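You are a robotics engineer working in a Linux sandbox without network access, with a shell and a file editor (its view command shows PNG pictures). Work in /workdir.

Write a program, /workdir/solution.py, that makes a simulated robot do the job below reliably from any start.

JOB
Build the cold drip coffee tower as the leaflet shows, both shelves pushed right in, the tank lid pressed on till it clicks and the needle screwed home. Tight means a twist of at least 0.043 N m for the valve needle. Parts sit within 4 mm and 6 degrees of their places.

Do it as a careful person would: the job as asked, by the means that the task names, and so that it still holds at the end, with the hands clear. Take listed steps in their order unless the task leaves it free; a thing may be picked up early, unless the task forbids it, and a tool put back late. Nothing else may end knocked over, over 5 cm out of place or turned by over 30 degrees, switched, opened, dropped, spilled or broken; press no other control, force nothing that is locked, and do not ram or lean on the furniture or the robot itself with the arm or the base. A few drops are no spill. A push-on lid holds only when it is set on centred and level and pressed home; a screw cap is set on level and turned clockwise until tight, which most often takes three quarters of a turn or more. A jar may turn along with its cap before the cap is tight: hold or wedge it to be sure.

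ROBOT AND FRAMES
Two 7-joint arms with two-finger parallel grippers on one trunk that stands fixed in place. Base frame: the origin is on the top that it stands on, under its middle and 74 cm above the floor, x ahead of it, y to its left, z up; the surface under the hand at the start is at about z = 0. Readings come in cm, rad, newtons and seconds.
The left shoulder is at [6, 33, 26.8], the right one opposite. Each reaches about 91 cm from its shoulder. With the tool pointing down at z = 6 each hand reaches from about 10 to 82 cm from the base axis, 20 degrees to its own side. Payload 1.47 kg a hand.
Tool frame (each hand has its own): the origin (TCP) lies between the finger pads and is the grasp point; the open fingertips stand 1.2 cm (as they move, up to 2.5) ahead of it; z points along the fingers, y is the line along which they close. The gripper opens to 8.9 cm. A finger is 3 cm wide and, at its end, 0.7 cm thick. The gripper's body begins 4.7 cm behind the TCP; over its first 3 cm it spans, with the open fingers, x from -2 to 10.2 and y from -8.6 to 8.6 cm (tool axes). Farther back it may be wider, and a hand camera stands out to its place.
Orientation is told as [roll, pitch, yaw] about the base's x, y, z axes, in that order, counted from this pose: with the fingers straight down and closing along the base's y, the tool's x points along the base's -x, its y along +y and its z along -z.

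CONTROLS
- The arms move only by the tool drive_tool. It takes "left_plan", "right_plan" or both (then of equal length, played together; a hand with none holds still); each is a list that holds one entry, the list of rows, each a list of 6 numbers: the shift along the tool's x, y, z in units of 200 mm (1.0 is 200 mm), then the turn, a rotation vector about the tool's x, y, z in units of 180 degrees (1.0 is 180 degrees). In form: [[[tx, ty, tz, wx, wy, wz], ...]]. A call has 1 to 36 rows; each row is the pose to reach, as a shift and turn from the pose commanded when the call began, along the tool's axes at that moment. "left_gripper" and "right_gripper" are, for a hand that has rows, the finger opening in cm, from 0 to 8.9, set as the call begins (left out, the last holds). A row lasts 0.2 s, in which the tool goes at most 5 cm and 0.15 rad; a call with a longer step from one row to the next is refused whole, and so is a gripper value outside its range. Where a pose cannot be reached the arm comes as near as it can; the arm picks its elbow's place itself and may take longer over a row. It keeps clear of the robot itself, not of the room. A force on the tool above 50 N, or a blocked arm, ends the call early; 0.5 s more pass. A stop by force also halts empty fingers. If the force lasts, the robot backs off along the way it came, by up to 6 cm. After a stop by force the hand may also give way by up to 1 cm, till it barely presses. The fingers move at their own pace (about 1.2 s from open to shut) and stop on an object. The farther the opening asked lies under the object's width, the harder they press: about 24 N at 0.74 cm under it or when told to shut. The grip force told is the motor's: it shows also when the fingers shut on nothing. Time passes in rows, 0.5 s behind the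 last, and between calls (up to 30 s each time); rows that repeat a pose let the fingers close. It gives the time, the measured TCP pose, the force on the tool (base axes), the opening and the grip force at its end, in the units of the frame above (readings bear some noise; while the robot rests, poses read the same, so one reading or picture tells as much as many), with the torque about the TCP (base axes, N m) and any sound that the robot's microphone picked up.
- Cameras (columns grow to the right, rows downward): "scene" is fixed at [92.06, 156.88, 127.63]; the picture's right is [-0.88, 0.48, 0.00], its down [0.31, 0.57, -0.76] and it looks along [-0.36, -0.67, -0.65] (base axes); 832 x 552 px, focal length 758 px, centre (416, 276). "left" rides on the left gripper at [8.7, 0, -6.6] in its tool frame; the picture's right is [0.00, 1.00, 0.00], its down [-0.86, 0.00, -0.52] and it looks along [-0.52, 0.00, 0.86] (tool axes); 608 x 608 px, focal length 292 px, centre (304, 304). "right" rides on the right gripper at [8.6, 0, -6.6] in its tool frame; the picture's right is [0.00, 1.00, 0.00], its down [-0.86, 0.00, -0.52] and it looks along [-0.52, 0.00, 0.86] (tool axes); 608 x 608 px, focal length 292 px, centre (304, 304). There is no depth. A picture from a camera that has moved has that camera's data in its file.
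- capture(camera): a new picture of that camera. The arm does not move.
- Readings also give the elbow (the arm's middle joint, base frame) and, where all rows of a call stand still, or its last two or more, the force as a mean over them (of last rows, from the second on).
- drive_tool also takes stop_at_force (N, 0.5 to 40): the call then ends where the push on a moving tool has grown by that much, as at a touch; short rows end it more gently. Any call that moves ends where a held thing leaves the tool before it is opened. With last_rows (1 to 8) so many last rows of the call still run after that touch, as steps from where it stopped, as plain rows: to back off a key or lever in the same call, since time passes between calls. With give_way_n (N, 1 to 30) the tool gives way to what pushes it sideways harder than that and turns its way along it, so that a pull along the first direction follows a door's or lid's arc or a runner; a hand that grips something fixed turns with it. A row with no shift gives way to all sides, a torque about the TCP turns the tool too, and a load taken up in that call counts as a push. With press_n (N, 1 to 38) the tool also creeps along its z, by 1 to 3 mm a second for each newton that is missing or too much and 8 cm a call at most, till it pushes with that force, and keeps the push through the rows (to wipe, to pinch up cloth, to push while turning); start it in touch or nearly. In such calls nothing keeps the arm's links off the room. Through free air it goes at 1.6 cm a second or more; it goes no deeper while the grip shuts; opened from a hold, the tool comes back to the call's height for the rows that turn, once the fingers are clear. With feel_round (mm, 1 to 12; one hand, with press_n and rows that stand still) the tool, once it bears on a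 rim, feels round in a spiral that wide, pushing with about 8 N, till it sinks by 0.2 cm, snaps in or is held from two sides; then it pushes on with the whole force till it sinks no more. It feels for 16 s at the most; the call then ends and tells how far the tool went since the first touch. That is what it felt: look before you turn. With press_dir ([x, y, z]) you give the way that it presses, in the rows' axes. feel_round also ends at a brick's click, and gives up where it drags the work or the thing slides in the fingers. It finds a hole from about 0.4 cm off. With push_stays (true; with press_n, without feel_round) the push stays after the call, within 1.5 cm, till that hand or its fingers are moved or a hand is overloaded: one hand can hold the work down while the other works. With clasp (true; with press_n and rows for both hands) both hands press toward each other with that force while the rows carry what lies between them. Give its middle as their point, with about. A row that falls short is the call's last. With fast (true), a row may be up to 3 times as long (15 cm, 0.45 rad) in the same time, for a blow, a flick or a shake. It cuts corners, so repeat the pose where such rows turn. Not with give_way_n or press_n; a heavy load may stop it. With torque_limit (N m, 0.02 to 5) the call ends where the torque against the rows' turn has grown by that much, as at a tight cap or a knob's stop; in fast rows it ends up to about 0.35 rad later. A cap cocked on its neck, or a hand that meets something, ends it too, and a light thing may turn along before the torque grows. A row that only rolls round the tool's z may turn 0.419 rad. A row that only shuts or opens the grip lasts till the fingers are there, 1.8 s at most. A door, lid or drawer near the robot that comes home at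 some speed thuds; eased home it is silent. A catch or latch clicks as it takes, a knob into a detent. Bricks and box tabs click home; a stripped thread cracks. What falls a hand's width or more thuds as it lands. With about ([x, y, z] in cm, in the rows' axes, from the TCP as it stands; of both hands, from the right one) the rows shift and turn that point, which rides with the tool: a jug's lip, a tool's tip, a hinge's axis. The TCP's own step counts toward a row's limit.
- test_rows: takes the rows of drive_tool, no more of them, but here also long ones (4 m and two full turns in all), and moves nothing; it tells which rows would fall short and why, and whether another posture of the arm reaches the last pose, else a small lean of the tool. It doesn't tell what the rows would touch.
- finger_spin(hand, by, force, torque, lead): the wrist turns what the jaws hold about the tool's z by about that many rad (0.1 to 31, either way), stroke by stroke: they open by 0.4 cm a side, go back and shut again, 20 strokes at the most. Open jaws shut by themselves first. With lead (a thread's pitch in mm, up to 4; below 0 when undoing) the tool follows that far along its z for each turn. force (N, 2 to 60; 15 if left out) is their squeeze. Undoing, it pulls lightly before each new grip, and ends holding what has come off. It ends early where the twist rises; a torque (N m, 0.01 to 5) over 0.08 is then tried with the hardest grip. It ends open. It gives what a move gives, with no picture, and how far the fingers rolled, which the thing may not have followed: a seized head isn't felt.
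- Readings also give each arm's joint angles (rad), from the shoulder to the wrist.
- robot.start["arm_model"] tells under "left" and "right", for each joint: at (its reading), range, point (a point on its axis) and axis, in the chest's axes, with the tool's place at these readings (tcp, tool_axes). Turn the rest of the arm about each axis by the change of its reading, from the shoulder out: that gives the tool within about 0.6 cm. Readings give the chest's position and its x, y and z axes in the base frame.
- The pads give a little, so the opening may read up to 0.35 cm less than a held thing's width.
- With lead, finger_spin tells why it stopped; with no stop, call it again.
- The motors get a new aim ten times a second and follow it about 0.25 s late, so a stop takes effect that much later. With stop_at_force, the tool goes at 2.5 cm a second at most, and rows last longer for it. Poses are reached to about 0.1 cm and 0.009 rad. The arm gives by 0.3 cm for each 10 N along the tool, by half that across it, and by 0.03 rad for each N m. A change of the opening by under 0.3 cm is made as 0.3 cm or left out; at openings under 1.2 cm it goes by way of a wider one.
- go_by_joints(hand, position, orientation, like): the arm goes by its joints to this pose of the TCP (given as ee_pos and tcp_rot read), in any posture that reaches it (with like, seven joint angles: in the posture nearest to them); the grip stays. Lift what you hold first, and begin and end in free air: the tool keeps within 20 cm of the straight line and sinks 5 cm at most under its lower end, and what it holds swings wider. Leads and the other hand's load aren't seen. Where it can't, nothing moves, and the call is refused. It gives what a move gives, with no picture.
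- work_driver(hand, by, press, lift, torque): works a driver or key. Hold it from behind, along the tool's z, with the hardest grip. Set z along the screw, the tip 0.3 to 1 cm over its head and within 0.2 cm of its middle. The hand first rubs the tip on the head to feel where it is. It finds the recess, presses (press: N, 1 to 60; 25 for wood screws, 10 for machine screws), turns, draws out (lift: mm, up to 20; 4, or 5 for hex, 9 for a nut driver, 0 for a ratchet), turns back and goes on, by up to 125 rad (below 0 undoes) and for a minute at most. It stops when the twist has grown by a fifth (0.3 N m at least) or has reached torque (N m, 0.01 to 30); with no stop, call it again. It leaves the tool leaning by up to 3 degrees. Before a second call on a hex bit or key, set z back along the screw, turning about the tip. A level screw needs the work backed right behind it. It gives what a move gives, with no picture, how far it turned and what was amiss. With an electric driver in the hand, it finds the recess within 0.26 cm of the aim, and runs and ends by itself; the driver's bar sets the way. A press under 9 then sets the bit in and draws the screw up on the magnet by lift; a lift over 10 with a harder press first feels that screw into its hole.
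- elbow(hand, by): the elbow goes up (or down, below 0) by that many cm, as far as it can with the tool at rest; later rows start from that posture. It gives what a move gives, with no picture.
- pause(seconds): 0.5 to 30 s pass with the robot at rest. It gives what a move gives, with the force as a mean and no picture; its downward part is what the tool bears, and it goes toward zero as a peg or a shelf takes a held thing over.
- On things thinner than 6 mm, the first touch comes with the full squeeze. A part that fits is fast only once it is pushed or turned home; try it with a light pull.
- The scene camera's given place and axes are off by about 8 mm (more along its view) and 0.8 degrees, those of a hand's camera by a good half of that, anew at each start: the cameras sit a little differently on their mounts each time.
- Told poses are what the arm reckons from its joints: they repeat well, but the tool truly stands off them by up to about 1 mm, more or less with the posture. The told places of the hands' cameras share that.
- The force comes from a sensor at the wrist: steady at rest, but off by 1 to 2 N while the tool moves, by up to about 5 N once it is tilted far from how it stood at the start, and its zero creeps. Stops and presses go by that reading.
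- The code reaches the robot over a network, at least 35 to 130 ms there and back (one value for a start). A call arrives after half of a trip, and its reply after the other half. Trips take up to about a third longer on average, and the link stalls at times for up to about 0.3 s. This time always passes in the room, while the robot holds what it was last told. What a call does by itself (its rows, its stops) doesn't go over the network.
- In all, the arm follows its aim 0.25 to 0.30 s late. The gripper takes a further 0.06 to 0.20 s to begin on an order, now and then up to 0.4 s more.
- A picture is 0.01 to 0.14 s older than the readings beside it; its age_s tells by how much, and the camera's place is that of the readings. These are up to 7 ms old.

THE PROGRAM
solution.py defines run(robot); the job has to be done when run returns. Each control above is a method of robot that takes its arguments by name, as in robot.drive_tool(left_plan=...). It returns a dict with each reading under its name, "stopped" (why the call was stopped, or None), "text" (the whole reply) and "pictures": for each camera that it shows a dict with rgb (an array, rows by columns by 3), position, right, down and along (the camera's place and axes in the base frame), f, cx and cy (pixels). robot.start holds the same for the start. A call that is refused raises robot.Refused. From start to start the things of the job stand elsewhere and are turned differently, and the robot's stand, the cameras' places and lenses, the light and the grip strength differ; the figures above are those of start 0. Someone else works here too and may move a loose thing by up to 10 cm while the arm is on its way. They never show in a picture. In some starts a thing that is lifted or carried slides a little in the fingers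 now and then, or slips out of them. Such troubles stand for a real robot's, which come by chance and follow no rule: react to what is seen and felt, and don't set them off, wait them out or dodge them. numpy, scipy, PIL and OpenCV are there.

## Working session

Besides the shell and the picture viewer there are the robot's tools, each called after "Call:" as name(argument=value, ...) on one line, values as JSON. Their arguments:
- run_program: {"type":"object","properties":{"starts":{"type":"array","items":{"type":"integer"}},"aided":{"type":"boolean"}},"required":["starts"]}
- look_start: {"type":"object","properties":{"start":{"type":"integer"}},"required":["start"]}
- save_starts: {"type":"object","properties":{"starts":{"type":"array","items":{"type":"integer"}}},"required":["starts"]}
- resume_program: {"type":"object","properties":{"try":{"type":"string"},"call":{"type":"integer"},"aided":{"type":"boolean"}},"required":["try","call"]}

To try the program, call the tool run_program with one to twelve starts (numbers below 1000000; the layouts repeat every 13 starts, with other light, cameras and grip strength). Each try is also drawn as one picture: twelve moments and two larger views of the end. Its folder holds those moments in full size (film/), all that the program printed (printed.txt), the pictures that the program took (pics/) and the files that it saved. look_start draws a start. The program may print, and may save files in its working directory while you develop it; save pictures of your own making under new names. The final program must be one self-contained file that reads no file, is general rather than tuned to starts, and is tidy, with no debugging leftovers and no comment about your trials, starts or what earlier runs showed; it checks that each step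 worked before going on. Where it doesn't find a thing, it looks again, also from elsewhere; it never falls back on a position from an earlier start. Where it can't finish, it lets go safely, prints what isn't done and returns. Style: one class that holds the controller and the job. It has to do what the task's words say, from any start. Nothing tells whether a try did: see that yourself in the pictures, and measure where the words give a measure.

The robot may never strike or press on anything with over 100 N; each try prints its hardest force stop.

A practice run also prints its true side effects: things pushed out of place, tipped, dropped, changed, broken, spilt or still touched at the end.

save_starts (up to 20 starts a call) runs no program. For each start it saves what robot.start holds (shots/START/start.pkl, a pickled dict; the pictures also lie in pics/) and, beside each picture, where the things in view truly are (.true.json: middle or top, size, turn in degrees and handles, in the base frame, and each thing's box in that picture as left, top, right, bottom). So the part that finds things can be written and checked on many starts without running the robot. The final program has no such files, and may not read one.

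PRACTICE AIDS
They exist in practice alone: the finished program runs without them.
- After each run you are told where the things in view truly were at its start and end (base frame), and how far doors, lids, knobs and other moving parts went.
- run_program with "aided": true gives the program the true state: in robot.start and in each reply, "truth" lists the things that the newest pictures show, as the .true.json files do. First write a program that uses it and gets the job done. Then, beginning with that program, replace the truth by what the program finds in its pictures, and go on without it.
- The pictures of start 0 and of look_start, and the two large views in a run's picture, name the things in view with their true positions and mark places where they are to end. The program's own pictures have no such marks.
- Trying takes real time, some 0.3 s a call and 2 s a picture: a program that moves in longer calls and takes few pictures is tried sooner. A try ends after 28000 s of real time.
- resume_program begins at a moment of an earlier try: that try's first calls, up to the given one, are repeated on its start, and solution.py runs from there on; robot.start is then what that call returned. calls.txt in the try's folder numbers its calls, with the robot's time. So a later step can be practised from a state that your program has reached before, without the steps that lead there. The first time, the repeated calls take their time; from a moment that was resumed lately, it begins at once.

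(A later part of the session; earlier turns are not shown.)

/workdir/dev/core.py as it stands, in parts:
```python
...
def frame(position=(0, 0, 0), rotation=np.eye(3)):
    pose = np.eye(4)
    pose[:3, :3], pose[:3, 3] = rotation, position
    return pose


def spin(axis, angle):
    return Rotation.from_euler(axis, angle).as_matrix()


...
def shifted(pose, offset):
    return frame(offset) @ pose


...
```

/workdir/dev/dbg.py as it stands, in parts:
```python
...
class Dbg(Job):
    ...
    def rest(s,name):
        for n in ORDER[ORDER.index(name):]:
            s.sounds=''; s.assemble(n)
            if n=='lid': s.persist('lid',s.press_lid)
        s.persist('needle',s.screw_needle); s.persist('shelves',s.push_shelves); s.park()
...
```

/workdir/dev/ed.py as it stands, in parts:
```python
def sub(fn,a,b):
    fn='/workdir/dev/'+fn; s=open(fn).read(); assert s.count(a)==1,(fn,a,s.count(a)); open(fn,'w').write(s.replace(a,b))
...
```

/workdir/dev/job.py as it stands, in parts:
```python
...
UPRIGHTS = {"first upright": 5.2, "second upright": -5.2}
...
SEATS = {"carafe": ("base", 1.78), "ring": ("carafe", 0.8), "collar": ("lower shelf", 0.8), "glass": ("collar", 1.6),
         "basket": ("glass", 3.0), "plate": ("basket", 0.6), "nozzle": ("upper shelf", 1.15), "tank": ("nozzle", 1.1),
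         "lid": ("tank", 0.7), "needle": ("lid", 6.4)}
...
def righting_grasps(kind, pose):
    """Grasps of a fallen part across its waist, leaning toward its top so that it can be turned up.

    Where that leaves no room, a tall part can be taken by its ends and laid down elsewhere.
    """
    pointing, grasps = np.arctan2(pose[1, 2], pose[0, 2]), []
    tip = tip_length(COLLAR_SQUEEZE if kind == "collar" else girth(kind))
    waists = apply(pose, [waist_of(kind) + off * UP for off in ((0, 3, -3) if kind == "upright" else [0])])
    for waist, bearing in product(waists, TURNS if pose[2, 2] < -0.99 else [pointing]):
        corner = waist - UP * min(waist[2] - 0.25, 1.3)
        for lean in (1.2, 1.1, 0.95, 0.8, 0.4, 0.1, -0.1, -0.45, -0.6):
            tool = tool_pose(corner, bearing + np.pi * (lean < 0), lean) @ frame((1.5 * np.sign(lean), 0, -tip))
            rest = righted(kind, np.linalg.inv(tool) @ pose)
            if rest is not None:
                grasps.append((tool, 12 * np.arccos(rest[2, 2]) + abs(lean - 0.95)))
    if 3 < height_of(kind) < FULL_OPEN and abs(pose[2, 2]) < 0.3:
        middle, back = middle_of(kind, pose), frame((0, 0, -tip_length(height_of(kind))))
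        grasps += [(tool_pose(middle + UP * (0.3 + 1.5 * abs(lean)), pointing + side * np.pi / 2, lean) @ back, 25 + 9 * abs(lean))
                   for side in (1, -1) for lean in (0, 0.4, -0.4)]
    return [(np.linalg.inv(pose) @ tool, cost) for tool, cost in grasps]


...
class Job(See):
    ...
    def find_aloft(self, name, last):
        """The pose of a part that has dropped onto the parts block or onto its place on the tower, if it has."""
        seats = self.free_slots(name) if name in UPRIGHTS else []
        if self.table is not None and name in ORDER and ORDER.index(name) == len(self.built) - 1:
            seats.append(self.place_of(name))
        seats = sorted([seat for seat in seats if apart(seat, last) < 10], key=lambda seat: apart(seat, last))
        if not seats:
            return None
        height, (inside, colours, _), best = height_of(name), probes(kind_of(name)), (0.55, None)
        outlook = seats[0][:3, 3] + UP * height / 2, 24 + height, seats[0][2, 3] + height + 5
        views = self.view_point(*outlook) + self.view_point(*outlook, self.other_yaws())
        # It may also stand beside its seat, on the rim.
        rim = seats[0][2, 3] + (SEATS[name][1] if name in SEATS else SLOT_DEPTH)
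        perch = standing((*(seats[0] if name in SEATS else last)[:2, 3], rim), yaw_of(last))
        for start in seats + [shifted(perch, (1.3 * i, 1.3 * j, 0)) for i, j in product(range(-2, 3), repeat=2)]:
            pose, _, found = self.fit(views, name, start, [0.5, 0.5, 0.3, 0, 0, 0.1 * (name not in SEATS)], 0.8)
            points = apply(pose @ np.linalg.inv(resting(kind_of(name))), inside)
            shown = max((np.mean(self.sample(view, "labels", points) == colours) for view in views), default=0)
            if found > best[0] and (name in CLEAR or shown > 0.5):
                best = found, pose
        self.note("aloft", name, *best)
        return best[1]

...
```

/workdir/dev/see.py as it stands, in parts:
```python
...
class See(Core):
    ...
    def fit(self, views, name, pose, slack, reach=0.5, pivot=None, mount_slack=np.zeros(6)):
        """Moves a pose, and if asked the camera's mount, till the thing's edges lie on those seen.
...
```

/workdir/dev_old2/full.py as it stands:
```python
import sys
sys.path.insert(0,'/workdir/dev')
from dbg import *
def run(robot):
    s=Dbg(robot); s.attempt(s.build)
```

```bash
cd /workdir; cat dev/build.py dev/dbg.py dev/full.py dev/up.py dev/slip.py dev/ed.py
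```

```text
"""Merges core.py, see.py and job.py into one self-contained solution."""
import ast,re,sys
HEAD='''"""Builds the cold drip coffee tower.

Lengths are in cm. Each part is modelled as a stack of slabs; it is found by its colour and measured by
fitting the model's edges to the pictures of the hand's camera. One arm does the building, along ways that
are planned round the things found, and each step is checked by sight or touch before the next.
"""
from contextlib import suppress
from functools import lru_cache
from itertools import product

import cv2
import numpy as np
from scipy.spatial import ConvexHull
from scipy.spatial.transform import Rotation
'''
consts,funcs,inits,methods=[],[],[],[]
for fn in ('core','see','job'):
    src=open(f'/workdir/dev/{fn}.py').read(); lines=src.split('\n'); drop=set()
    for n in ast.walk(ast.parse(src)):
        if isinstance(n,ast.Expr) and isinstance(n.value,ast.Call) and getattr(n.value.func,'attr','')=='note': drop|=set(range(n.lineno-1,n.end_lineno))
        if isinstance(n,ast.FunctionDef) and n.name=='note': drop|=set(range(n.lineno-1,n.end_lineno+1))
        if isinstance(n,(ast.Import,ast.ImportFrom)): drop|=set(range(n.lineno-1,n.end_lineno))
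    src='\n'.join(l for i,l in enumerate(lines) if i not in drop)
    top,cls=re.split(r'^class (?:Core|See|Job)\b.*\n',src,flags=re.M)
    funcs.append(top.strip('\n'))
    m=re.match(r'    def __init__\(self, robot\):\n(.*?)\n\n(.*)',cls,flags=re.S)
    inits+=[l for l in m.group(1).split('\n') if 'super()' not in l]
    methods.append(m.group(2).strip('\n'))
titles=['geometry and the robot','the shapes of things, and how they look','how the parts are gripped and where they belong']
out=HEAD+'\n'+'\n\n\n'.join(f'# ---- {t} ----\n\n{f}' for t,f in zip(titles,funcs))
out+='\n\n\nclass TowerBuilder:\n    """Drives the robot through the whole job."""\n\n    def __init__(self, robot):\n'+'\n'.join(inits)+'\n\n'+'\n\n'.join(methods)
out+='\n\n\ndef run(robot):\n    TowerBuilder(robot).work()\n'
compile(out,'solution.py','exec')
open(sys.argv[1] if len(sys.argv)>1 else '/workdir/solution.py','w').write(out)
print(len(out.split('\n')),'lines; longest',max(map(len,out.split('\n'))))
import resource,pickle,time,os,glob,traceback
import job
from job import *
np.set_printoptions(precision=2,suppress=True,linewidth=200)
def fmt(a):
    if isinstance(a,np.ndarray) and a.shape==(4,4): return f"[{a[0,3]:.2f} {a[1,3]:.2f} {a[2,3]:.2f} y{np.degrees(yaw_of(a)):.1f} t{np.degrees(np.arccos(min(1,abs(a[2,2])))):.1f}]"
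    if isinstance(a,(float,np.floating)): return f"{a:.2f}"
    return str(a)
class Dbg(Job):
    ncall=0; loud=False
    def __init__(s,robot):
        Job.__init__(s,robot); job.print=s.say
    def note(s,*a):
        t=' '.join([f"#{s.ncall}",*map(fmt,a)])
        open('log.txt','a').write(t+'\n')
        if s.loud: print(t)
    def say(s,*a):
        s.note(*a)
        if not s.loud: print(' '.join([f"#{s.ncall}",*map(fmt,a)])[:170])
    def call(s,control,**a):
        before=s.reading('joint angles'); n=s.state.get('time')
        try: o=Job.call(s,control,**a)
        except (RuntimeError,s.robot.Refused) as e:
            s.ncall+=isinstance(e,RuntimeError); (s.note if 'no way' in str(e) else s.say)('CALL',control,str(e)[:150]); s.note('   from',before,'to',np.array(a.get('like',0))); raise
        s.ncall+=1
        if control=='go_by_joints':
            q=s.reading('joint angles'); d=np.abs(s.arm_balls(q)[1]-s.arm_balls(np.array(a['like']))[1]).max()
            if o['stopped'] or d>5: s.say('GO off by',d,'from',before,'plan',np.array(a['like']),'got',q,o['stopped'])
        if control=='capture' and a['camera']=='scene': pickle.dump(o['pictures']['scene'],open('scene.pkl','wb'))
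        elif control=='capture':
            h=a['camera']; pic=dict(o['pictures'][h]); pic.update(truth=o.get('truth'),tool=s.measured(h),opening=float(s.reading('opening',h)),hand=h,q=s.reading('joint angles',h),things=dict(s.things),held=s.held,hold=s.hold,mount=s.mounts[h])
            pic['rgb']=cv2.imencode('.png',np.ascontiguousarray(pic['rgb']))[1]
            pickle.dump(pic,open(f'v{s.ncall:03d}.pkl','wb'))
        x=s.extra()
        if any(w in x for w in('leant','heard: th','heard: cr','passed its limit','above','blocked','left the','short by')): s.say('!!',control,x)
        return o
    def extra(s):
        x=[l[:160] for l in s.state['text'].split('\n') if not l.startswith(('time','left_','right_','chest','left joints','right joints','hardest'))]
        return ' / '.join(x).replace('the force on the tool changed by as much as was asked; the commanded pose now lies on the row','FORCE')
    def sh(s,tag=''):
        h=s.hand; o=s.state
        s.say(f"{tag} p{o[h+'_ee_pos']} e{s.measured()[:3,3]-s.aim[:3,3]} F{o[h+'_ft_force']} T{o[h+'_torque']} w{o[h+'_opening']} g{o[h+'_gripper_force']} {s.extra()}")
    def ts(s,*ks):
        tr=s.state.get('truth') or []
        if tr: s.note('   TRUE',' | '.join(f"{t['name'].split()[-1]} {t['centre'][:2]} z{t['foot_top_z']} y{t['yaw']} t{t['tilt']}" for t in tr if t['name'].split()[-1] in ks))
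    def check_hold(s,view):
        s.ts(kind_of(s.held)); Job.check_hold(s,view); s.note('   belief',s.measured()@s.hold)
    def check_seat(s,name):
        try: Job.check_seat(s,name)
        finally: s.ts(kind_of(name))
    def save(s,name):
        d={k:v for k,v in s.__dict__.items() if k not in('robot','state')}
        pickle.dump(d,open(f'st_{name.replace(" ","")}.pkl','wb')); s.note('SAVED',name,s.state['time'])
    def restore(s,run,name):
        s.__dict__.update(pickle.load(open(f'/workdir/runs/{run}/st_{name.replace(" ","")}.pkl','rb')))
    def lose(s):
        s.say('LOST',s.held,s.measured()@s.hold); Job.lose(s)
    def hunt(s,name,last):
        try: Job.hunt(s,name,last)
        finally: s.ts(kind_of(name))
    def build(s):
        try: Job.build(s)
        except (RuntimeError,s.robot.Refused): raise
        except Exception: s.note(traceback.format_exc()); print('BUG'); raise
    def assemble(s,name): s.save(name); Job.assemble(s,name)
    def shelf_is_in(s,name):
        r=Job.shelf_is_in(s,name); s.ts('shelf','tank','base','needle'); return r
    def screw_needle(s): s.save('screw'); Job.screw_needle(s)
    def rest(s,name):
        for n in ORDER[ORDER.index(name):]:
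            s.sounds=''; s.assemble(n)
            if n=='lid': s.persist('lid',s.press_lid)
        s.persist('needle',s.screw_needle); s.persist('shelves',s.push_shelves); s.park()
    def attempt(s,f,*a):
        t=time.process_time()
        try: f(*a); s.say('DONE',f'cpu {time.process_time()-t:.0f} MB {resource.getrusage(0).ru_maxrss/1024:.0f}')
        except RuntimeError as e: s.say('GAVE UP',e,[x.name for x in traceback.extract_tb(e.__traceback__)[1:]])
import sys
sys.path.insert(0,'/workdir/dev')
from dbg import *
def run(robot):
    s=Dbg(robot); s.attempt(s.work)
import sys
sys.path.insert(0,'/workdir/dev')
from slip import *
class Up(Slip):
    def assemble(s,name):
        if name=='lower shelf': raise RuntimeError('enough')
        Slip.assemble(s,name)
def run(robot):
    s=Up(robot); s.plan(0); s.slips={str(s.r.choice(list(UPRIGHTS))):str(s.r.choice(['lift','carry','carry']))}; s.attempt(s.work)
import sys
sys.path.insert(0,'/workdir/dev')
from dbg import *
class Slip(Dbg):
    def plan(s,n):
        s.r=np.random.default_rng(int(abs(s.state['left_joint angles'][0]+s.state['right_joint angles'][1])*1e4)+int(s.state['pictures']['scene']['rgb'].sum()%1000))
        s.slips={str(k):str(s.r.choice(['lift','carry'])) for k in s.r.choice(ORDER,n,replace=False)}; s.say('SLIPS',s.slips)
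    def fall(s):
        name=s.held; del s.slips[name]; s.say('INJECT',name,s.measured()@s.hold); s.held=None
        s.line(shifted(s.aim,UP*.5+.5*heading(s.r.uniform(0,6.3))),opening=min(8.9,s.width+2.5),hold=3); s.held=name; s.lose()
    def back_out(s):
        if s.held and s.slips.get(s.held)=='lift' and s.ways_out:
            s.line(shifted(s.aim,UP*s.r.uniform(0,5))); s.fall()
        Dbg.back_out(s)
    def travel(s,way):
        if s.held and s.slips.get(s.held)=='carry':
            Dbg.travel(s,[way[0],way[0]+(way[1]-way[0])*s.r.uniform(.1,.7)]); s.fall()
        return Dbg.travel(s,way)
def run(robot):
    s=Slip(robot); s.plan(2); s.attempt(s.work)
def sub(fn,a,b):
    fn='/workdir/dev/'+fn; s=open(fn).read(); assert s.count(a)==1,(fn,a,s.count(a)); open(fn,'w').write(s.replace(a,b))
def method(fn,name,new):
    """replace a whole method"""
    import re
    fn='/workdir/dev/'+fn; s=open(fn).read(); i=s.index(f'    def {name}(self'); m=re.search(r'\n\n(    def |    # ----|    @|\n)|\Z',s[i:]); j=i+m.start()
    open(fn,'w').write(s[:i]+new.strip('\n')+(s[j:] if j<len(s) else '\n'))
```

```bash
cd /workdir; cp -r dev dev_old6; cat > /tmp/e.py <<'EOF'
import sys; sys.path.insert(0,'/workdir/dev')
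from ed import *
sub('job.py','12 * np.arccos(rest[2, 2])','12 * np.arccos(min(1, rest[2, 2]))')
sub('job.py','''        for start in seats + [shifted(perch, (1.3 * i, 1.3 * j, 0)) for i, j in product(range(-2, 3), repeat=2)]:
            pose, _, found = self.fit(views, name, start, [0.5, 0.5, 0.3, 0, 0, 0.1 * (name not in SEATS)], 0.8)
''','''        starts = seats + [shifted(perch, (1.3 * i, 1.3 * j, 0)) for i, j in product(range(-2, 3), repeat=2)]
        if name in UPRIGHTS:
            starts += [seat @ frame((0, y, 1), spin("x", tilt)) for seat in seats[:2] for y in (-0.7, 0.7) for tilt in (-0.2, -0.1, 0.1, 0.2)]
        for start in starts:
            slack = [0.5, 0.5, 0.3, 0.06 * (start[2, 2] < 0.999), 0, 0.1 * (name not in SEATS)]
            pose, _, found = self.fit(views, name, start, slack, 0.8)
''')
EOF
python3 /tmp/e.py; grep -n "aloft\|TRUE\|LOST\|INJECT\|hunted" runs/057*_89/log.txt | head -20; grep -n "aloft\|TRUE\|LOST\|INJECT\|hunted" runs/057*_90/log.txt | head -20; cp dev/up.py solution.py; sed -n 262,285p dev/job.py
```

```text
        self.go([[pose] for pose, _ in options], FULL_OPEN, costs=np.array([cost for _, cost in options]), least=4)

    def survey(self):
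        """Finds all things; the arm nearer to the base is to build."""
        views, scene = [], self.look("scene")
        self.find("leaflet", [scene], least=0.2)
        self.mark_room()
        for self.hand in HANDS:
            self.line(shifted(self.aim, UP * (42 - self.aim[2, 3])))
        for self.hand, side in zip(HANDS, (1, -1)):
            poses = [aimed((36 - inward / 2, side * (30 - inward), 0), side * np.pi / 2, 0.54, (0, 0, 54)) for inward in (0, 6, 12)]
            self.go([[pose] for pose in poses], FULL_OPEN, costs=np.array([0, 2, 4]))
            views.append(self.look())
        for name in ("rack", "base"):
            self.find(name, views)
        if "base" not in self.things:
            self.hunt("base", frame((40, 0, 0)))
        self.mark_room()
        base = self.things["base"][:3, 3]
        self.hand = HANDS[int(base[1] > 0)]
        self.park()
        self.swap_hands()
        views = [view for view in views if view["hand"] == self.hand]
        for angle in TURNS[::2]:grep: runs/057*_89/log.txt: No such file or directory
grep: runs/057*_90/log.txt: No such file or directory
```

```bash
cd /workdir; ls runs | tail -12 | tr '\n' ' '; ls -d runs/* | wc -l
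```

```text
056_start89 056_start90 056_start95 056_start96 056_start97 056_start98 057_start104 057_start89 057_start90 057_start92 057_start96 057_start99 144
```

```bash
cd /workdir; for s in 89 90; do grep -n "aloft\|TRUE\|LOST\|INJECT\|hunted" runs/057_start$s/log.txt | tail -12 | cut -c1-220; echo; done
```

```text
102:#263 aloft first upright 0.55 None
122:#321    TRUE upright [21.1, 6.5] z[0.6, 25.1] y52.0 t0 | upright [25.5, 10.4] z[0.7, 25.7] y52.0 t6
124:#329 aloft first upright 0.55 None
141:#379    TRUE upright [21.1, 6.5] z[0.6, 25.1] y52.0 t0 | upright [25.5, 10.4] z[0.7, 25.7] y52.0 t6
143:#387 aloft first upright 0.55 None
159:#440    TRUE upright [21.1, 6.5] z[0.6, 25.1] y52.0 t0 | upright [25.5, 10.4] z[0.7, 25.7] y52.0 t6
161:#448 aloft first upright 0.55 None
179:#500    TRUE upright [21.1, 6.5] z[0.6, 25.1] y52.0 t0 | upright [25.5, 10.4] z[0.7, 25.7] y52.0 t6
181:#509 aloft first upright 0.55 None
199:#566    TRUE upright [21.1, 6.5] z[0.6, 25.1] y52.0 t0 | upright [25.5, 10.4] z[0.7, 25.7] y52.0 t6
201:#574 aloft first upright 0.55 None
221:#633    TRUE upright [21.1, 6.5] z[0.6, 25.1] y52.0 t0 | upright [25.5, 10.4] z[0.7, 25.7] y52.0 t6

58:#118    TRUE upright [8.8, 9.6] z[0.6, 25.1] y13.0 t0 | upright [13.8, 13.1] z[0.9, 26.1] y13.0 t12
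61:#133    TRUE upright [8.6, 10.0] z[0.6, 25.1] y7.0 t0 | upright [41.8, 22.7] z[4.8, 30.0] y38.0 t12
75:#171    TRUE upright [8.6, 10.0] z[0.6, 25.1] y7.0 t0 | upright [14.0, 11.5] z[7.3, 32.5] y12.0 t11
93:#224 hunted block [14.22 10.86 0.00 y8.0 t0.0]
94:#224    TRUE block [14.2, 10.8] z[0.0, 4.5] y8.0 t0
112:#279    TRUE upright [8.8, 10.0] z[0.6, 25.1] y8.0 t0 | upright [31.4, 34.3] z[0.0, 6.0] y119.0 t90
133:#346    TRUE upright [8.8, 10.0] z[0.6, 25.1] y8.0 t0 | upright [31.4, 34.3] z[0.0, 6.0] y119.0 t90
154:#413    TRUE upright [8.8, 10.0] z[0.6, 25.1] y8.0 t0 | upright [31.4, 34.3] z[0.0, 6.0] y119.0 t90
173:#470    TRUE upright [8.8, 10.0] z[0.6, 25.1] y8.0 t0 | upright [31.4, 34.3] z[0.0, 6.0] y119.0 t90
194:#534    TRUE upright [8.8, 10.0] z[0.6, 25.1] y8.0 t0 | upright [31.4, 34.3] z[0.0, 6.0] y119.0 t90
214:#592    TRUE upright [8.8, 10.0] z[0.6, 25.1] y8.0 t0 | upright [31.4, 34.3] z[0.0, 6.0] y119.0 t90
235:#658    TRUE upright [8.8, 10.0] z[0.6, 25.1] y8.0 t0 | upright [31.4, 34.3] z[0.0, 6.0] y119.0 t90
```

Call:
run_program(starts=[89,90], aided=true)

```text
start 89: the program ran to its end; ended at 278 s after 174 calls; force stops 0; side effects: none; picture: runs/058_start89/film.png
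truly, at the start (base frame, cm): slate base middle [42.8, 25.9, 1.3], turned 28.0 degrees; slotted upright middle [21.1, 6.5, 12.8], turned 53.0 degrees; slotted shelf middle [46.0, 5.6, 0.5], turned 55.0 degrees; slotted upright middle [24.5, 10.9, 12.8], turned 53.0 degrees; slotted shelf middle [32.1, -6.4, 0.5], turned -58.0 degrees; coffee carafe middle [43.5, 54.7, 3.6], turned -103.0 degrees; funnel ring middle [55.9, 17.2, 0.9], turned 85.0 degrees; rubber collar middle [64.1, 29.1, 0.9], turned -46.0 degrees; brew glass middle [34.0, 40.6, 3.1], turned -137.0 degrees; coffee basket middle [47.4, 45.0, 2.0], turned 146.0 degrees; shower plate middle [55.4, 36.5, 1.2], turned 31.0 degrees; drip nozzle middle [58.5, 47.4, 1.2], turned -81.0 degrees; water tank middle [69.7, 57.6, 3.6], turned -50.0 degrees; tank lid middle [75.6, 52.5, 0.8], turned 133.0 degrees; valve needle middle [28.0, 35.4, 0.8], turned 77.0 degrees; leaflet middle [24.4, 65.1, 13.3], turned 55.0 degrees
truly, at the end (base frame, cm): slate base middle [42.8, 25.9, 1.3], turned 28.0 degrees; slotted upright middle [38.2, 23.4, 13.2], turned 28.0 degrees; slotted shelf middle [46.0, 5.6, 0.5], turned 55.0 degrees; slotted upright middle [47.3, 28.4, 13.2], turned 28.0 degrees; slotted shelf middle [32.1, -6.4, 0.5], turned -58.0 degrees; coffee carafe middle [42.7, 25.9, 4.4], turned -135.0 degrees; funnel ring middle [42.7, 25.9, 8.2], turned 84.0 degrees; rubber collar middle [64.1, 29.1, 0.9], turned -46.0 degrees; brew glass middle [34.0, 40.6, 3.1], turned -137.0 degrees; coffee basket middle [47.4, 45.0, 2.0], turned 146.0 degrees; shower plate middle [55.4, 36.5, 1.2], turned 31.0 degrees; drip nozzle middle [58.5, 47.4, 1.2], turned -81.0 degrees; water tank middle [69.7, 57.6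, 3.6], turned -50.0 degrees; tank lid middle [75.6, 52.5, 0.8], turned 133.0 degrees; valve needle middle [28.0, 35.4, 0.8], turned 77.0 degrees; leaflet middle [24.4, 65.1, 13.3], turned 55.0 degrees
#0 SLIPS {}
#117 INJECT first upright [24.47 10.93 7.44 y52.9 t0.0]
#118 LOST first upright [24.85 11.27 7.91 y52.9 t0.0]
#118 first upright: it slipped out of the fingers
#172 Not finished: enough. Parts not in place: lower shelf, collar, glass, basket, plate, upper shelf, nozzle, tank, lid, needle.
#174 DONE cpu 39 MB 349

start 90: the program ran to its end; ended at 270 s after 171 calls; force stops 0; side effects: none; picture: runs/058_start90/film.png
truly, at the start (base frame, cm): slate base middle [38.3, 18.9, 1.3], turned -142.0 degrees; slotted upright middle [8.8, 9.6, 12.8], turned 13.0 degrees; slotted shelf middle [38.5, -4.4, 0.5], turned -40.0 degrees; slotted upright middle [14.1, 10.8, 12.8], turned 13.0 degrees; slotted shelf middle [18.7, -11.0, 0.5], turned 44.0 degrees; coffee carafe middle [52.2, 14.4, 3.6], turned 121.0 degrees; funnel ring middle [50.2, 3.4, 0.9], turned 147.0 degrees; rubber collar middle [66.3, 11.2, 0.9], turned -42.0 degrees; brew glass middle [51.0, 30.7, 3.1], turned 149.0 degrees; coffee basket middle [61.6, 20.8, 2.0], turned 138.0 degrees; shower plate middle [54.7, 43.7, 1.2], turned 173.0 degrees; drip nozzle middle [78.9, 34.0, 1.2], turned 44.0 degrees; water tank middle [62.4, 47.8, 3.6], turned 39.0 degrees; tank lid middle [71.6, 42.0, 0.8], turned -139.0 degrees; valve needle middle [25.0, 2.1, 0.8], turned -66.0 degrees; leaflet middle [29.4, 56.6, 13.3], turned 58.0 degrees
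truly, at the end (base frame, cm): slate base middle [38.3, 18.9, 1.3], turned -142.0 degrees; slotted upright middle [34.2, 15.6, 13.2], turned 38.0 degrees; slotted shelf middle [38.5, -4.4, 0.5], turned -40.0 degrees; slotted upright middle [42.4, 22.1, 13.2], turned 39.0 degrees; slotted shelf middle [18.7, -11.0, 0.5], turned 44.0 degrees; coffee carafe middle [38.3, 19.0, 4.4], turned 99.0 degrees; funnel ring middle [38.3, 19.0, 8.2], turned 154.0 degrees; rubber collar middle [66.3, 11.2, 0.9], turned -42.0 degrees; brew glass middle [51.0, 30.7, 3.1], turned 149.0 degrees; coffee basket middle [61.6, 20.8, 2.0], turned 138.0 degrees; shower plate middle [54.7, 43.7, 1.2], turned 173.0 degrees; drip nozzle middle [78.9, 34.0, 1.2], turned 44.0 degrees; water tank middle [62.4, 47.8, 3.6], turned 39.0 degrees; tank lid middle [71.6, 42.0, 0.8], turned -139.0 degrees; valve needle middle [25.0, 2.1, 0.8], turned -66.0 degrees; leaflet middle [29.4, 56.6, 13.3], turned 58.0 degrees
#0 SLIPS {}
#110 INJECT first upright [14.16 10.92 6.91 y12.8 t0.0]
#111 LOST first upright [14.04 10.37 7.36 y12.8 t0.0]
#111 first upright: it slipped out of the fingers
#169 Not finished: enough. Parts not in place: lower shelf, collar, glass, basket, plate, upper shelf, nozzle, tank, lid, needle.
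#171 DONE cpu 40 MB 348
```

```bash
cd /workdir; for s in 89 90; do grep -n "aloft\|TRUE\|LOST\|INJECT\|hunted" runs/058_start$s/log.txt | tail -9 | cut -c1-220; echo; done; cp dev/full.py solution.py
```

```text
56:#117 INJECT first upright [24.47 10.93 7.44 y52.9 t0.0]
57:#118 LOST first upright [24.85 11.27 7.91 y52.9 t0.0]
59:#125 aloft first upright 0.70 [24.44 10.81 0.55 y-127.6 t0.0]
60:#125 hunted first upright [24.44 10.81 0.55 y52.4 t0.0]
61:#125    TRUE upright [21.1, 6.5] z[0.6, 25.1] y53.0 t0 | upright [24.4, 10.8] z[0.6, 25.1] y52.0 t0
64:#139    TRUE upright [21.1, 6.5] z[0.6, 25.1] y53.0 t0 | upright [47.3, 28.3] z[5.7, 30.2] y28.0 t0
71:#149    TRUE upright [21.1, 6.5] z[0.6, 25.1] y53.0 t0 | upright [47.4, 28.4] z[0.9, 25.4] y28.0 t0
75:#162    TRUE upright [38.2, 23.5] z[5.5, 30.0] y29.0 t0 | upright [47.3, 28.4] z[0.9, 25.4] y28.0 t0
82:#172    TRUE upright [38.1, 23.4] z[0.9, 25.4] y28.0 t0 | upright [47.3, 28.4] z[0.9, 25.4] y28.0 t0

52:#110 INJECT first upright [14.16 10.92 6.91 y12.8 t0.0]
53:#111 LOST first upright [14.04 10.37 7.36 y12.8 t0.0]
55:#119 aloft first upright 0.83 [14.01 10.86 0.59 y-168.3 t0.0]
56:#119 hunted first upright [14.01 10.86 0.59 y11.7 t0.0]
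57:#119    TRUE upright [8.6, 9.6] z[0.6, 25.1] y13.0 t0 | upright [14.0, 10.8] z[0.6, 25.1] y12.0 t0
60:#134    TRUE upright [8.6, 9.6] z[0.6, 25.1] y13.0 t0 | upright [42.3, 22.0] z[5.6, 30.1] y38.0 t0
67:#144    TRUE upright [8.6, 9.6] z[0.6, 25.1] y13.0 t0 | upright [42.4, 22.1] z[0.9, 25.4] y39.0 t0
71:#159    TRUE upright [34.3, 15.6] z[5.6, 30.1] y38.0 t0 | upright [42.4, 22.1] z[0.9, 25.4] y39.0 t0
78:#169    TRUE upright [34.3, 15.6] z[0.9, 25.4] y38.0 t0 | upright [42.4, 22.1] z[0.9, 25.4] y39.0 t0
```

Call:
run_program(starts=[105,106,107,108,109,111,112], aided=true)

```text
start 105: the program ran to its end; ended at 1121 s after 636 calls; force stops 0; side effects: none; picture: runs/059_start105/film.png
truly, at the start (base frame, cm): slate base middle [24.9, 31.5, 1.3], turned 25.0 degrees; slotted upright middle [21.5, -4.2, 12.8], turned 94.0 degrees; slotted shelf middle [37.5, 10.2, 0.5], turned 79.0 degrees; slotted upright middle [21.1, 1.3, 12.8], turned 94.0 degrees; slotted shelf middle [39.8, -12.3, 0.5], turned 145.0 degrees; coffee carafe middle [42.0, 47.2, 3.6], turned -91.0 degrees; funnel ring middle [54.2, 8.1, 0.9], turned -158.0 degrees; rubber collar middle [53.0, 56.1, 0.9], turned 90.0 degrees; brew glass middle [25.2, 47.5, 3.1], turned 45.0 degrees; coffee basket middle [50.2, 23.9, 2.0], turned -178.0 degrees; shower plate middle [50.5, 65.0, 1.2], turned -103.0 degrees; drip nozzle middle [47.2, 39.7, 1.2], turned -88.0 degrees; water tank middle [27.9, 69.9, 3.6], turned 172.0 degrees; tank lid middle [39.4, 64.2, 0.8], turned -151.0 degrees; valve needle middle [23.9, 17.3, 0.8], turned 4.0 degrees; parts block middle [21.1, 1.3, 2.3], turned 94.0 degrees
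truly, at the end (base frame, cm): slate base middle [36.8, 30.2, 1.3], turned 24.0 degrees; slotted upright middle [32.0, 28.1, 13.2], turned 24.0 degrees; slotted shelf middle [37.3, 28.8, 11.1], turned 24.0 degrees; slotted upright middle [41.5, 32.4, 13.2], turned 24.0 degrees; slotted shelf middle [37.4, 28.8, 22.7], turned 24.0 degrees; coffee carafe middle [36.8, 30.3, 4.4], turned -126.0 degrees; funnel ring middle [36.8, 30.4, 8.2], turned -50.0 degrees; rubber collar middle [36.6, 30.2, 11.7], turned -2.0 degrees; brew glass middle [36.6, 30.3, 14.0], turned -111.0 degrees; coffee basket middle [36.5, 30.3, 16.1], turned -64.0 degrees; shower plate middle [36.4, 30.3, 18.7], turned -79.0 degrees; drip nozzle middle [36.8, 30.2, 23.2], turned 116.0 degrees; water tank middle [36.8, 30.2, 26.8], turned -54.0 degrees; tank lid middle [36.8, 30.2, 30.6], turned 162.0 degrees; valve needle middle [36.8, 30.2, 28.7], turned 7.0 degrees; leaflet middle [9.1, 66.0, 13.3], turned 90.0 degrees
#634 The tower is built.
#636 DONE cpu 115 MB 340

start 106: the program ran to its end; ended at 1012 s after 605 calls; force stops 0; side effects: none; picture: runs/059_start106/film.png
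truly, at the start (base frame, cm): slate base middle [30.6, 20.1, 1.3], turned 2.0 degrees; slotted upright middle [29.4, -2.9, 12.8], turned 110.0 degrees; slotted shelf middle [49.6, 17.3, 0.5], turned 8.0 degrees; slotted upright middle [27.6, 2.3, 12.8], turned 110.0 degrees; slotted shelf middle [51.4, -6.6, 0.5], turned 118.0 degrees; coffee carafe middle [39.0, 75.4, 3.6], turned 79.0 degrees; funnel ring middle [39.4, 47.5, 0.9], turned 169.0 degrees; rubber collar middle [51.3, 42.2, 0.9], turned 56.0 degrees; brew glass middle [47.1, 30.3, 3.1], turned 164.0 degrees; coffee basket middle [26.7, 33.0, 2.0], turned -71.0 degrees; shower plate middle [41.1, 39.5, 1.2], turned -30.0 degrees; drip nozzle middle [55.6, 30.1, 1.2], turned -18.0 degrees; water tank middle [30.2, 58.6, 3.6], turned 75.0 degrees; tank lid middle [52.7, 65.9, 0.8], turned -63.0 degrees; valve needle middle [36.5, 30.6, 0.8], turned 2.0 degrees; parts block middle [27.6, 2.3, 2.3], turned 110.0 degrees
truly, at the end (base frame, cm): slate base middle [30.6, 20.1, 1.3], turned 2.0 degrees; slotted upright middle [25.4, 20.0, 13.2], turned 2.0 degrees; slotted shelf middle [30.7, 18.4, 11.1], turned 2.0 degrees; slotted upright middle [35.8, 20.3, 13.2], turned 2.0 degrees; slotted shelf middle [30.7, 18.6, 22.7], turned 2.0 degrees; coffee carafe middle [30.6, 20.1, 4.4], turned -9.0 degrees; funnel ring middle [30.7, 20.1, 8.2], turned 112.0 degrees; rubber collar middle [30.6, 20.0, 11.7], turned -93.0 degrees; brew glass middle [30.6, 20.0, 14.0], turned 106.0 degrees; coffee basket middle [30.7, 19.9, 16.1], turned 80.0 degrees; drip nozzle middle [30.7, 20.2, 23.2], turned 46.0 degrees; water tank middle [30.6, 20.1, 26.8], turned 176.0 degrees; tank lid middle [30.6, 20.1, 30.6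], turned 37.0 degrees; valve needle middle [30.6, 20.1, 28.7], turned 170.0 degrees; leaflet middle [11.0, 64.6, 13.3], turned 84.0 degrees
#261 basket: there is no room for the hand
#602 The tower is built.
#605 DONE cpu 60 MB 383

start 107: the program ran to its end; ended at 1128 s after 655 calls; force stops 0; side effects: none; picture: runs/059_start107/film.png
truly, at the start (base frame, cm): slate base middle [24.1, 24.6, 1.3], turned 40.0 degrees; slotted upright middle [19.3, -3.9, 12.8], turned 69.0 degrees; slotted shelf middle [48.3, 13.9, 0.5], turned 8.0 degrees; slotted upright middle [21.3, 1.2, 12.8], turned 69.0 degrees; slotted shelf middle [35.2, -16.5, 0.5], turned 163.0 degrees; coffee carafe middle [30.4, 43.7, 3.6], turned -33.0 degrees; funnel ring middle [46.8, 40.3, 0.9], turned 170.0 degrees; rubber collar middle [40.2, 56.0, 0.9], turned -9.0 degrees; brew glass middle [53.5, 51.8, 3.1], turned -137.0 degrees; coffee basket middle [25.1, 54.3, 2.0], turned -32.0 degrees; shower plate middle [42.5, 23.9, 1.2], turned 1.0 degrees; drip nozzle middle [40.3, 64.4, 1.2], turned -174.0 degrees; water tank middle [27.5, 65.5, 3.6], turned -89.0 degrees; tank lid middle [54.9, 64.6, 0.8], turned -177.0 degrees; valve needle middle [20.4, 41.7, 0.8], turned 144.0 degrees; parts block middle [21.3, 1.2, 2.3], turned 69.0 degrees
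truly, at the end (base frame, cm): slate base middle [39.0, 29.2, 1.3], turned 40.0 degrees; slotted upright middle [35.1, 25.8, 13.2], turned 40.0 degrees; slotted shelf middle [40.1, 28.0, 22.7], turned 40.0 degrees; slotted upright middle [43.0, 32.6, 13.2], turned 40.0 degrees; slotted shelf middle [40.1, 28.0, 11.1], turned 40.0 degrees; coffee carafe middle [39.0, 29.1, 4.4], turned -84.0 degrees; funnel ring middle [39.1, 29.1, 8.2], turned 179.0 degrees; rubber collar middle [39.0, 29.3, 11.7], turned -89.0 degrees; brew glass middle [38.9, 29.4, 14.0], turned -157.0 degrees; coffee basket middle [39.0, 29.4, 16.1], turned -113.0 degrees; shower plate middle [39.0, 29.4, 18.7], turned 40.0 degrees; drip nozzle middle [39.0, 29.3, 23.2], turned 43.0 degrees; water tank middle [39.1, 29.3, 26.8], turned 49.0 degrees; tank lid middle [39.1, 29.3, 30.6], turned -40.0 degrees; valve needle middle [39.1, 29.3, 28.7], turned -26.0 degrees; leaflet middle [3.8, 64.3, 13.3], turned 83.0 degrees
#28 GO off by 11.96 from [ 2.02 -0.69  0.42  2.05 -0.05  2.01  2.27] plan [ 2.6  -0.61  0.39  2.02 -0.06  1.99  2.36] got [ 2.13 -0.67  0.4   2.05 -0.04  2.    2.28] stop
#28 !! go_by_joints the left wrist leant on something, up to 45 N / stops so far: 1 / stopped (left hand): the arm was blocked (hand on something outside); the commanded 
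#29 !! go_by_joints the left wrist leant on something, up to 6 N / stops so far: 1
#499 GO off by 16.42 from [ 0.6  -0.48 -1.08  2.31 -2.18 -1.27 -1.82] plan [ 0.72 -0.47 -1.33  2.45 -1.94 -1.27 -2.27] got [ 1.02 -1.17 -1.24  2.33 -2.6  -0.75 -1.62] Non
#652 The tower is built.
#654 DONE cpu 62 MB 302

start 108: the program ran to its end; ended at 983 s after 576 calls; force stops 0; side effects: none; picture: runs/059_start108/film.png
truly, at the start (base frame, cm): slate base middle [36.2, 22.2, 1.3], turned -105.0 degrees; slotted upright middle [20.9, -0.3, 12.8], turned 29.0 degrees; slotted shelf middle [46.8, -0.9, 0.5], turned 128.0 degrees; slotted upright middle [25.7, 2.4, 12.8], turned 29.0 degrees; slotted shelf middle [11.7, -18.4, 0.5], turned -84.0 degrees; coffee carafe middle [65.1, 24.2, 3.6], turned 122.0 degrees; funnel ring middle [60.4, 30.9, 0.9], turned 132.0 degrees; rubber collar middle [60.0, 16.5, 0.9], turned 101.0 degrees; brew glass middle [48.7, 37.1, 3.1], turned -32.0 degrees; coffee basket middle [51.5, 28.0, 2.0], turned 41.0 degrees; shower plate middle [55.1, 6.1, 1.2], turned -46.0 degrees; drip nozzle middle [72.7, 40.1, 1.2], turned -119.0 degrees; water tank middle [57.4, 42.7, 3.6], turned 177.0 degrees; tank lid middle [75.8, 29.8, 0.8], turned 19.0 degrees; valve needle middle [32.8, -11.1, 0.8], turned -137.0 degrees; leaflet middle [38.9, 64.6, 13.3], turned 34.0 degrees
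truly, at the end (base frame, cm): slate base middle [36.2, 22.2, 1.3], turned -105.0 degrees; slotted upright middle [34.8, 17.2, 13.2], turned 75.0 degrees; slotted shelf middle [37.7, 21.8, 11.1], turned 75.0 degrees; slotted upright middle [37.5, 27.3, 13.2], turned 75.0 degrees; slotted shelf middle [37.7, 21.9, 22.7], turned 75.0 degrees; coffee carafe middle [36.2, 22.2, 4.4], turned 107.0 degrees; funnel ring middle [36.3, 22.2, 8.2], turned 86.0 degrees; rubber collar middle [36.2, 22.3, 11.7], turned -2.0 degrees; brew glass middle [36.2, 22.2, 14.0], turned -48.0 degrees; coffee basket middle [36.2, 22.3, 16.1], turned 57.0 degrees; shower plate middle [36.2, 22.2, 18.7], turned -31.0 degrees; drip nozzle middle [36.2, 22.2, 23.2], turned 165.0 degrees; water tank middle [36.1, 22.2, 26.8], turned -90.0 degrees; tank lid middle [36.1, 22.2, 30.6], turned 112.0 degrees; valve needle middle [36.1, 22.2, 28.7], turned 58.0 degrees; leaflet middle [38.9, 64.6, 13.3], turned 34.0 degrees
#296 upper shelf: it needs another grip
#574 The tower is built.
#576 DONE cpu 54 MB 350

start 109: the program ran to its end; ended at 955 s after 578 calls; force stops 0; side effects: none; picture: runs/059_start109/film.png
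truly, at the start (base frame, cm): slate base middle [37.0, 19.4, 1.3], turned 48.0 degrees; slotted upright middle [8.2, 7.1, 12.8], turned 15.0 degrees; slotted shelf middle [42.5, 0.4, 0.5], turned 120.0 degrees; slotted upright middle [13.5, 8.5, 12.8], turned 15.0 degrees; slotted shelf middle [25.7, -11.2, 0.5], turned -133.0 degrees; coffee carafe middle [51.1, 35.5, 3.6], turned 137.0 degrees; funnel ring middle [48.4, 12.4, 0.9], turned -51.0 degrees; rubber collar middle [22.4, 27.2, 0.9], turned 14.0 degrees; brew glass middle [60.2, 14.7, 3.1], turned 30.0 degrees; coffee basket middle [61.1, 27.8, 2.0], turned -34.0 degrees; shower plate middle [71.8, 24.5, 1.2], turned -67.0 degrees; drip nozzle middle [52.2, 24.6, 1.2], turned -46.0 degrees; water tank middle [55.7, 49.6, 3.6], turned -139.0 degrees; tank lid middle [73.6, 36.6, 0.8], turned 77.0 degrees; valve needle middle [16.6, -5.2, 0.8], turned 116.0 degrees; leaflet middle [43.2, 63.6, 13.3], turned 43.0 degrees
truly, at the end (base frame, cm): slate base middle [37.0, 19.4, 1.3], turned 48.0 degrees; slotted upright middle [33.5, 15.6, 13.2], turned 47.0 degrees; slotted shelf middle [38.2, 18.4, 11.1], turned 48.0 degrees; slotted upright middle [40.5, 23.3, 13.2], turned 48.0 degrees; slotted shelf middle [38.2, 18.3, 22.7], turned 48.0 degrees; coffee carafe middle [37.0, 19.5, 4.4], turned 97.0 degrees; funnel ring middle [37.0, 19.6, 8.2], turned -63.0 degrees; rubber collar middle [37.0, 19.5, 11.7], turned 31.0 degrees; brew glass middle [37.0, 19.5, 14.0], turned 167.0 degrees; coffee basket middle [37.0, 19.5, 16.1], turned -47.0 degrees; shower plate middle [37.0, 19.4, 18.7], turned -79.0 degrees; drip nozzle middle [37.0, 19.5, 23.2], turned -65.0 degrees; water tank middle [37.0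, 19.5, 26.8], turned -23.0 degrees; tank lid middle [37.0, 19.5, 30.6], turned -107.0 degrees; valve needle middle [37.0, 19.5, 28.7], turned 178.0 degrees; leaflet middle [43.2, 63.6, 13.3], turned 43.0 degrees
#576 The tower is built.
#578 DONE cpu 60 MB 346

start 111: the program ran to its end; ended at 1017 s after 610 calls; force stops 0; side effects: none; picture: runs/059_start111/film.png
truly, at the start (base frame, cm): slate base middle [40.4, 22.4, 1.3], turned 47.0 degrees; slotted upright middle [7.8, 8.4, 12.8], turned 48.0 degrees; slotted shelf middle [43.2, 1.7, 0.5], turned -44.0 degrees; slotted upright middle [11.5, 12.5, 12.8], turned 48.0 degrees; slotted shelf middle [20.4, -10.5, 0.5], turned 111.0 degrees; coffee carafe middle [41.6, 40.8, 3.6], turned 85.0 degrees; funnel ring middle [55.9, 4.9, 0.9], turned -69.0 degrees; rubber collar middle [54.3, 29.7, 0.9], turned 6.0 degrees; brew glass middle [53.9, 15.5, 3.1], turned -81.0 degrees; coffee basket middle [63.1, 12.9, 2.0], turned -34.0 degrees; shower plate middle [64.9, 22.2, 1.2], turned -143.0 degrees; drip nozzle middle [49.3, 52.3, 1.2], turned -149.0 degrees; water tank middle [57.0, 49.2, 3.6], turned 45.0 degrees; tank lid middle [58.1, 39.0, 0.8], turned -38.0 degrees; valve needle middle [30.5, 34.5, 0.8], turned -70.0 degrees; leaflet middle [28.6, 59.7, 13.3], turned 42.0 degrees
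truly, at the end (base frame, cm): slate base middle [40.4, 22.4, 1.3], turned 47.0 degrees; slotted upright middle [36.9, 18.6, 13.2], turned 47.0 degrees; slotted shelf middle [41.6, 21.3, 11.1], turned 47.0 degrees; slotted upright middle [43.9, 26.2, 13.2], turned 47.0 degrees; slotted shelf middle [41.6, 21.4, 22.7], turned 47.0 degrees; coffee carafe middle [40.5, 22.4, 4.4], turned 42.0 degrees; funnel ring middle [40.5, 22.4, 8.2], turned -51.0 degrees; rubber collar middle [40.4, 22.5, 11.7], turned 20.0 degrees; brew glass middle [40.4, 22.5, 14.0], turned -65.0 degrees; coffee basket middle [40.4, 22.4, 16.1], turned -19.0 degrees; shower plate middle [40.4, 22.4, 18.7], turned -157.0 degrees; drip nozzle middle [40.4, 22.5, 23.2], turned 86.0 degrees; water tank middle [40.4, 22.5, 26.8], turned 131.0 degrees; tank lid middle [40.4, 22.5, 30.7], turned -15.0 degrees; valve needle middle [40.4, 22.5, 28.8], turned 164.0 degrees; leaflet middle [28.6, 59.7, 13.3], turned 42.0 degrees
#608 The tower is built.
#610 DONE cpu 73 MB 386

start 112: the program ran to its end; ended at 927 s after 549 calls; force stops 0; side effects: none; picture: runs/059_start112/film.png
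truly, at the start (base frame, cm): slate base middle [38.4, 19.3, 1.3], turned 42.0 degrees; slotted upright middle [8.7, 7.5, 12.8], turned 10.0 degrees; slotted shelf middle [44.6, -0.9, 0.5], turned -136.0 degrees; slotted upright middle [14.1, 8.4, 12.8], turned 10.0 degrees; slotted shelf middle [28.1, -10.1, 0.5], turned 118.0 degrees; coffee carafe middle [75.9, 27.0, 3.6], turned 174.0 degrees; funnel ring middle [53.3, 15.1, 0.9], turned 168.0 degrees; rubber collar middle [45.6, 47.3, 0.9], turned 12.0 degrees; brew glass middle [62.7, 17.8, 3.1], turned -140.0 degrees; coffee basket middle [63.3, 38.8, 2.0], turned 169.0 degrees; shower plate middle [72.7, 47.2, 1.2], turned 43.0 degrees; drip nozzle middle [63.3, 54.8, 1.2], turned -154.0 degrees; water tank middle [52.7, 36.8, 3.6], turned -149.0 degrees; tank lid middle [82.2, 39.4, 0.8], turned 154.0 degrees; valve needle middle [36.8, 35.4, 0.8], turned -25.0 degrees; leaflet middle [33.8, 58.3, 13.3], turned 44.0 degrees
truly, at the end (base frame, cm): slate base middle [38.4, 19.3, 1.3], turned 42.0 degrees; slotted upright middle [34.5, 15.8, 13.2], turned 42.0 degrees; slotted shelf middle [39.4, 18.1, 22.7], turned 42.0 degrees; slotted upright middle [42.2, 22.8, 13.2], turned 42.0 degrees; slotted shelf middle [39.4, 18.2, 11.1], turned 42.0 degrees; coffee carafe middle [38.3, 19.3, 4.4], turned 157.0 degrees; funnel ring middle [38.3, 19.4, 8.2], turned 180.0 degrees; rubber collar middle [38.4, 19.3, 11.7], turned -95.0 degrees; brew glass middle [38.4, 19.3, 14.0], turned -158.0 degrees; coffee basket middle [38.4, 19.4, 16.1], turned 151.0 degrees; shower plate middle [38.3, 19.3, 18.7], turned -5.0 degrees; drip nozzle middle [38.4, 19.4, 23.2], turned 66.0 degrees; water tank middle [38.3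, 19.5, 26.8], turned 24.0 degrees; tank lid middle [38.3, 19.5, 30.6], turned -154.0 degrees; valve needle middle [38.3, 19.5, 28.7], turned 123.0 degrees; leaflet middle [33.8, 58.3, 13.3], turned 44.0 degrees
#547 The tower is built.
#549 DONE cpu 50 MB 350
```

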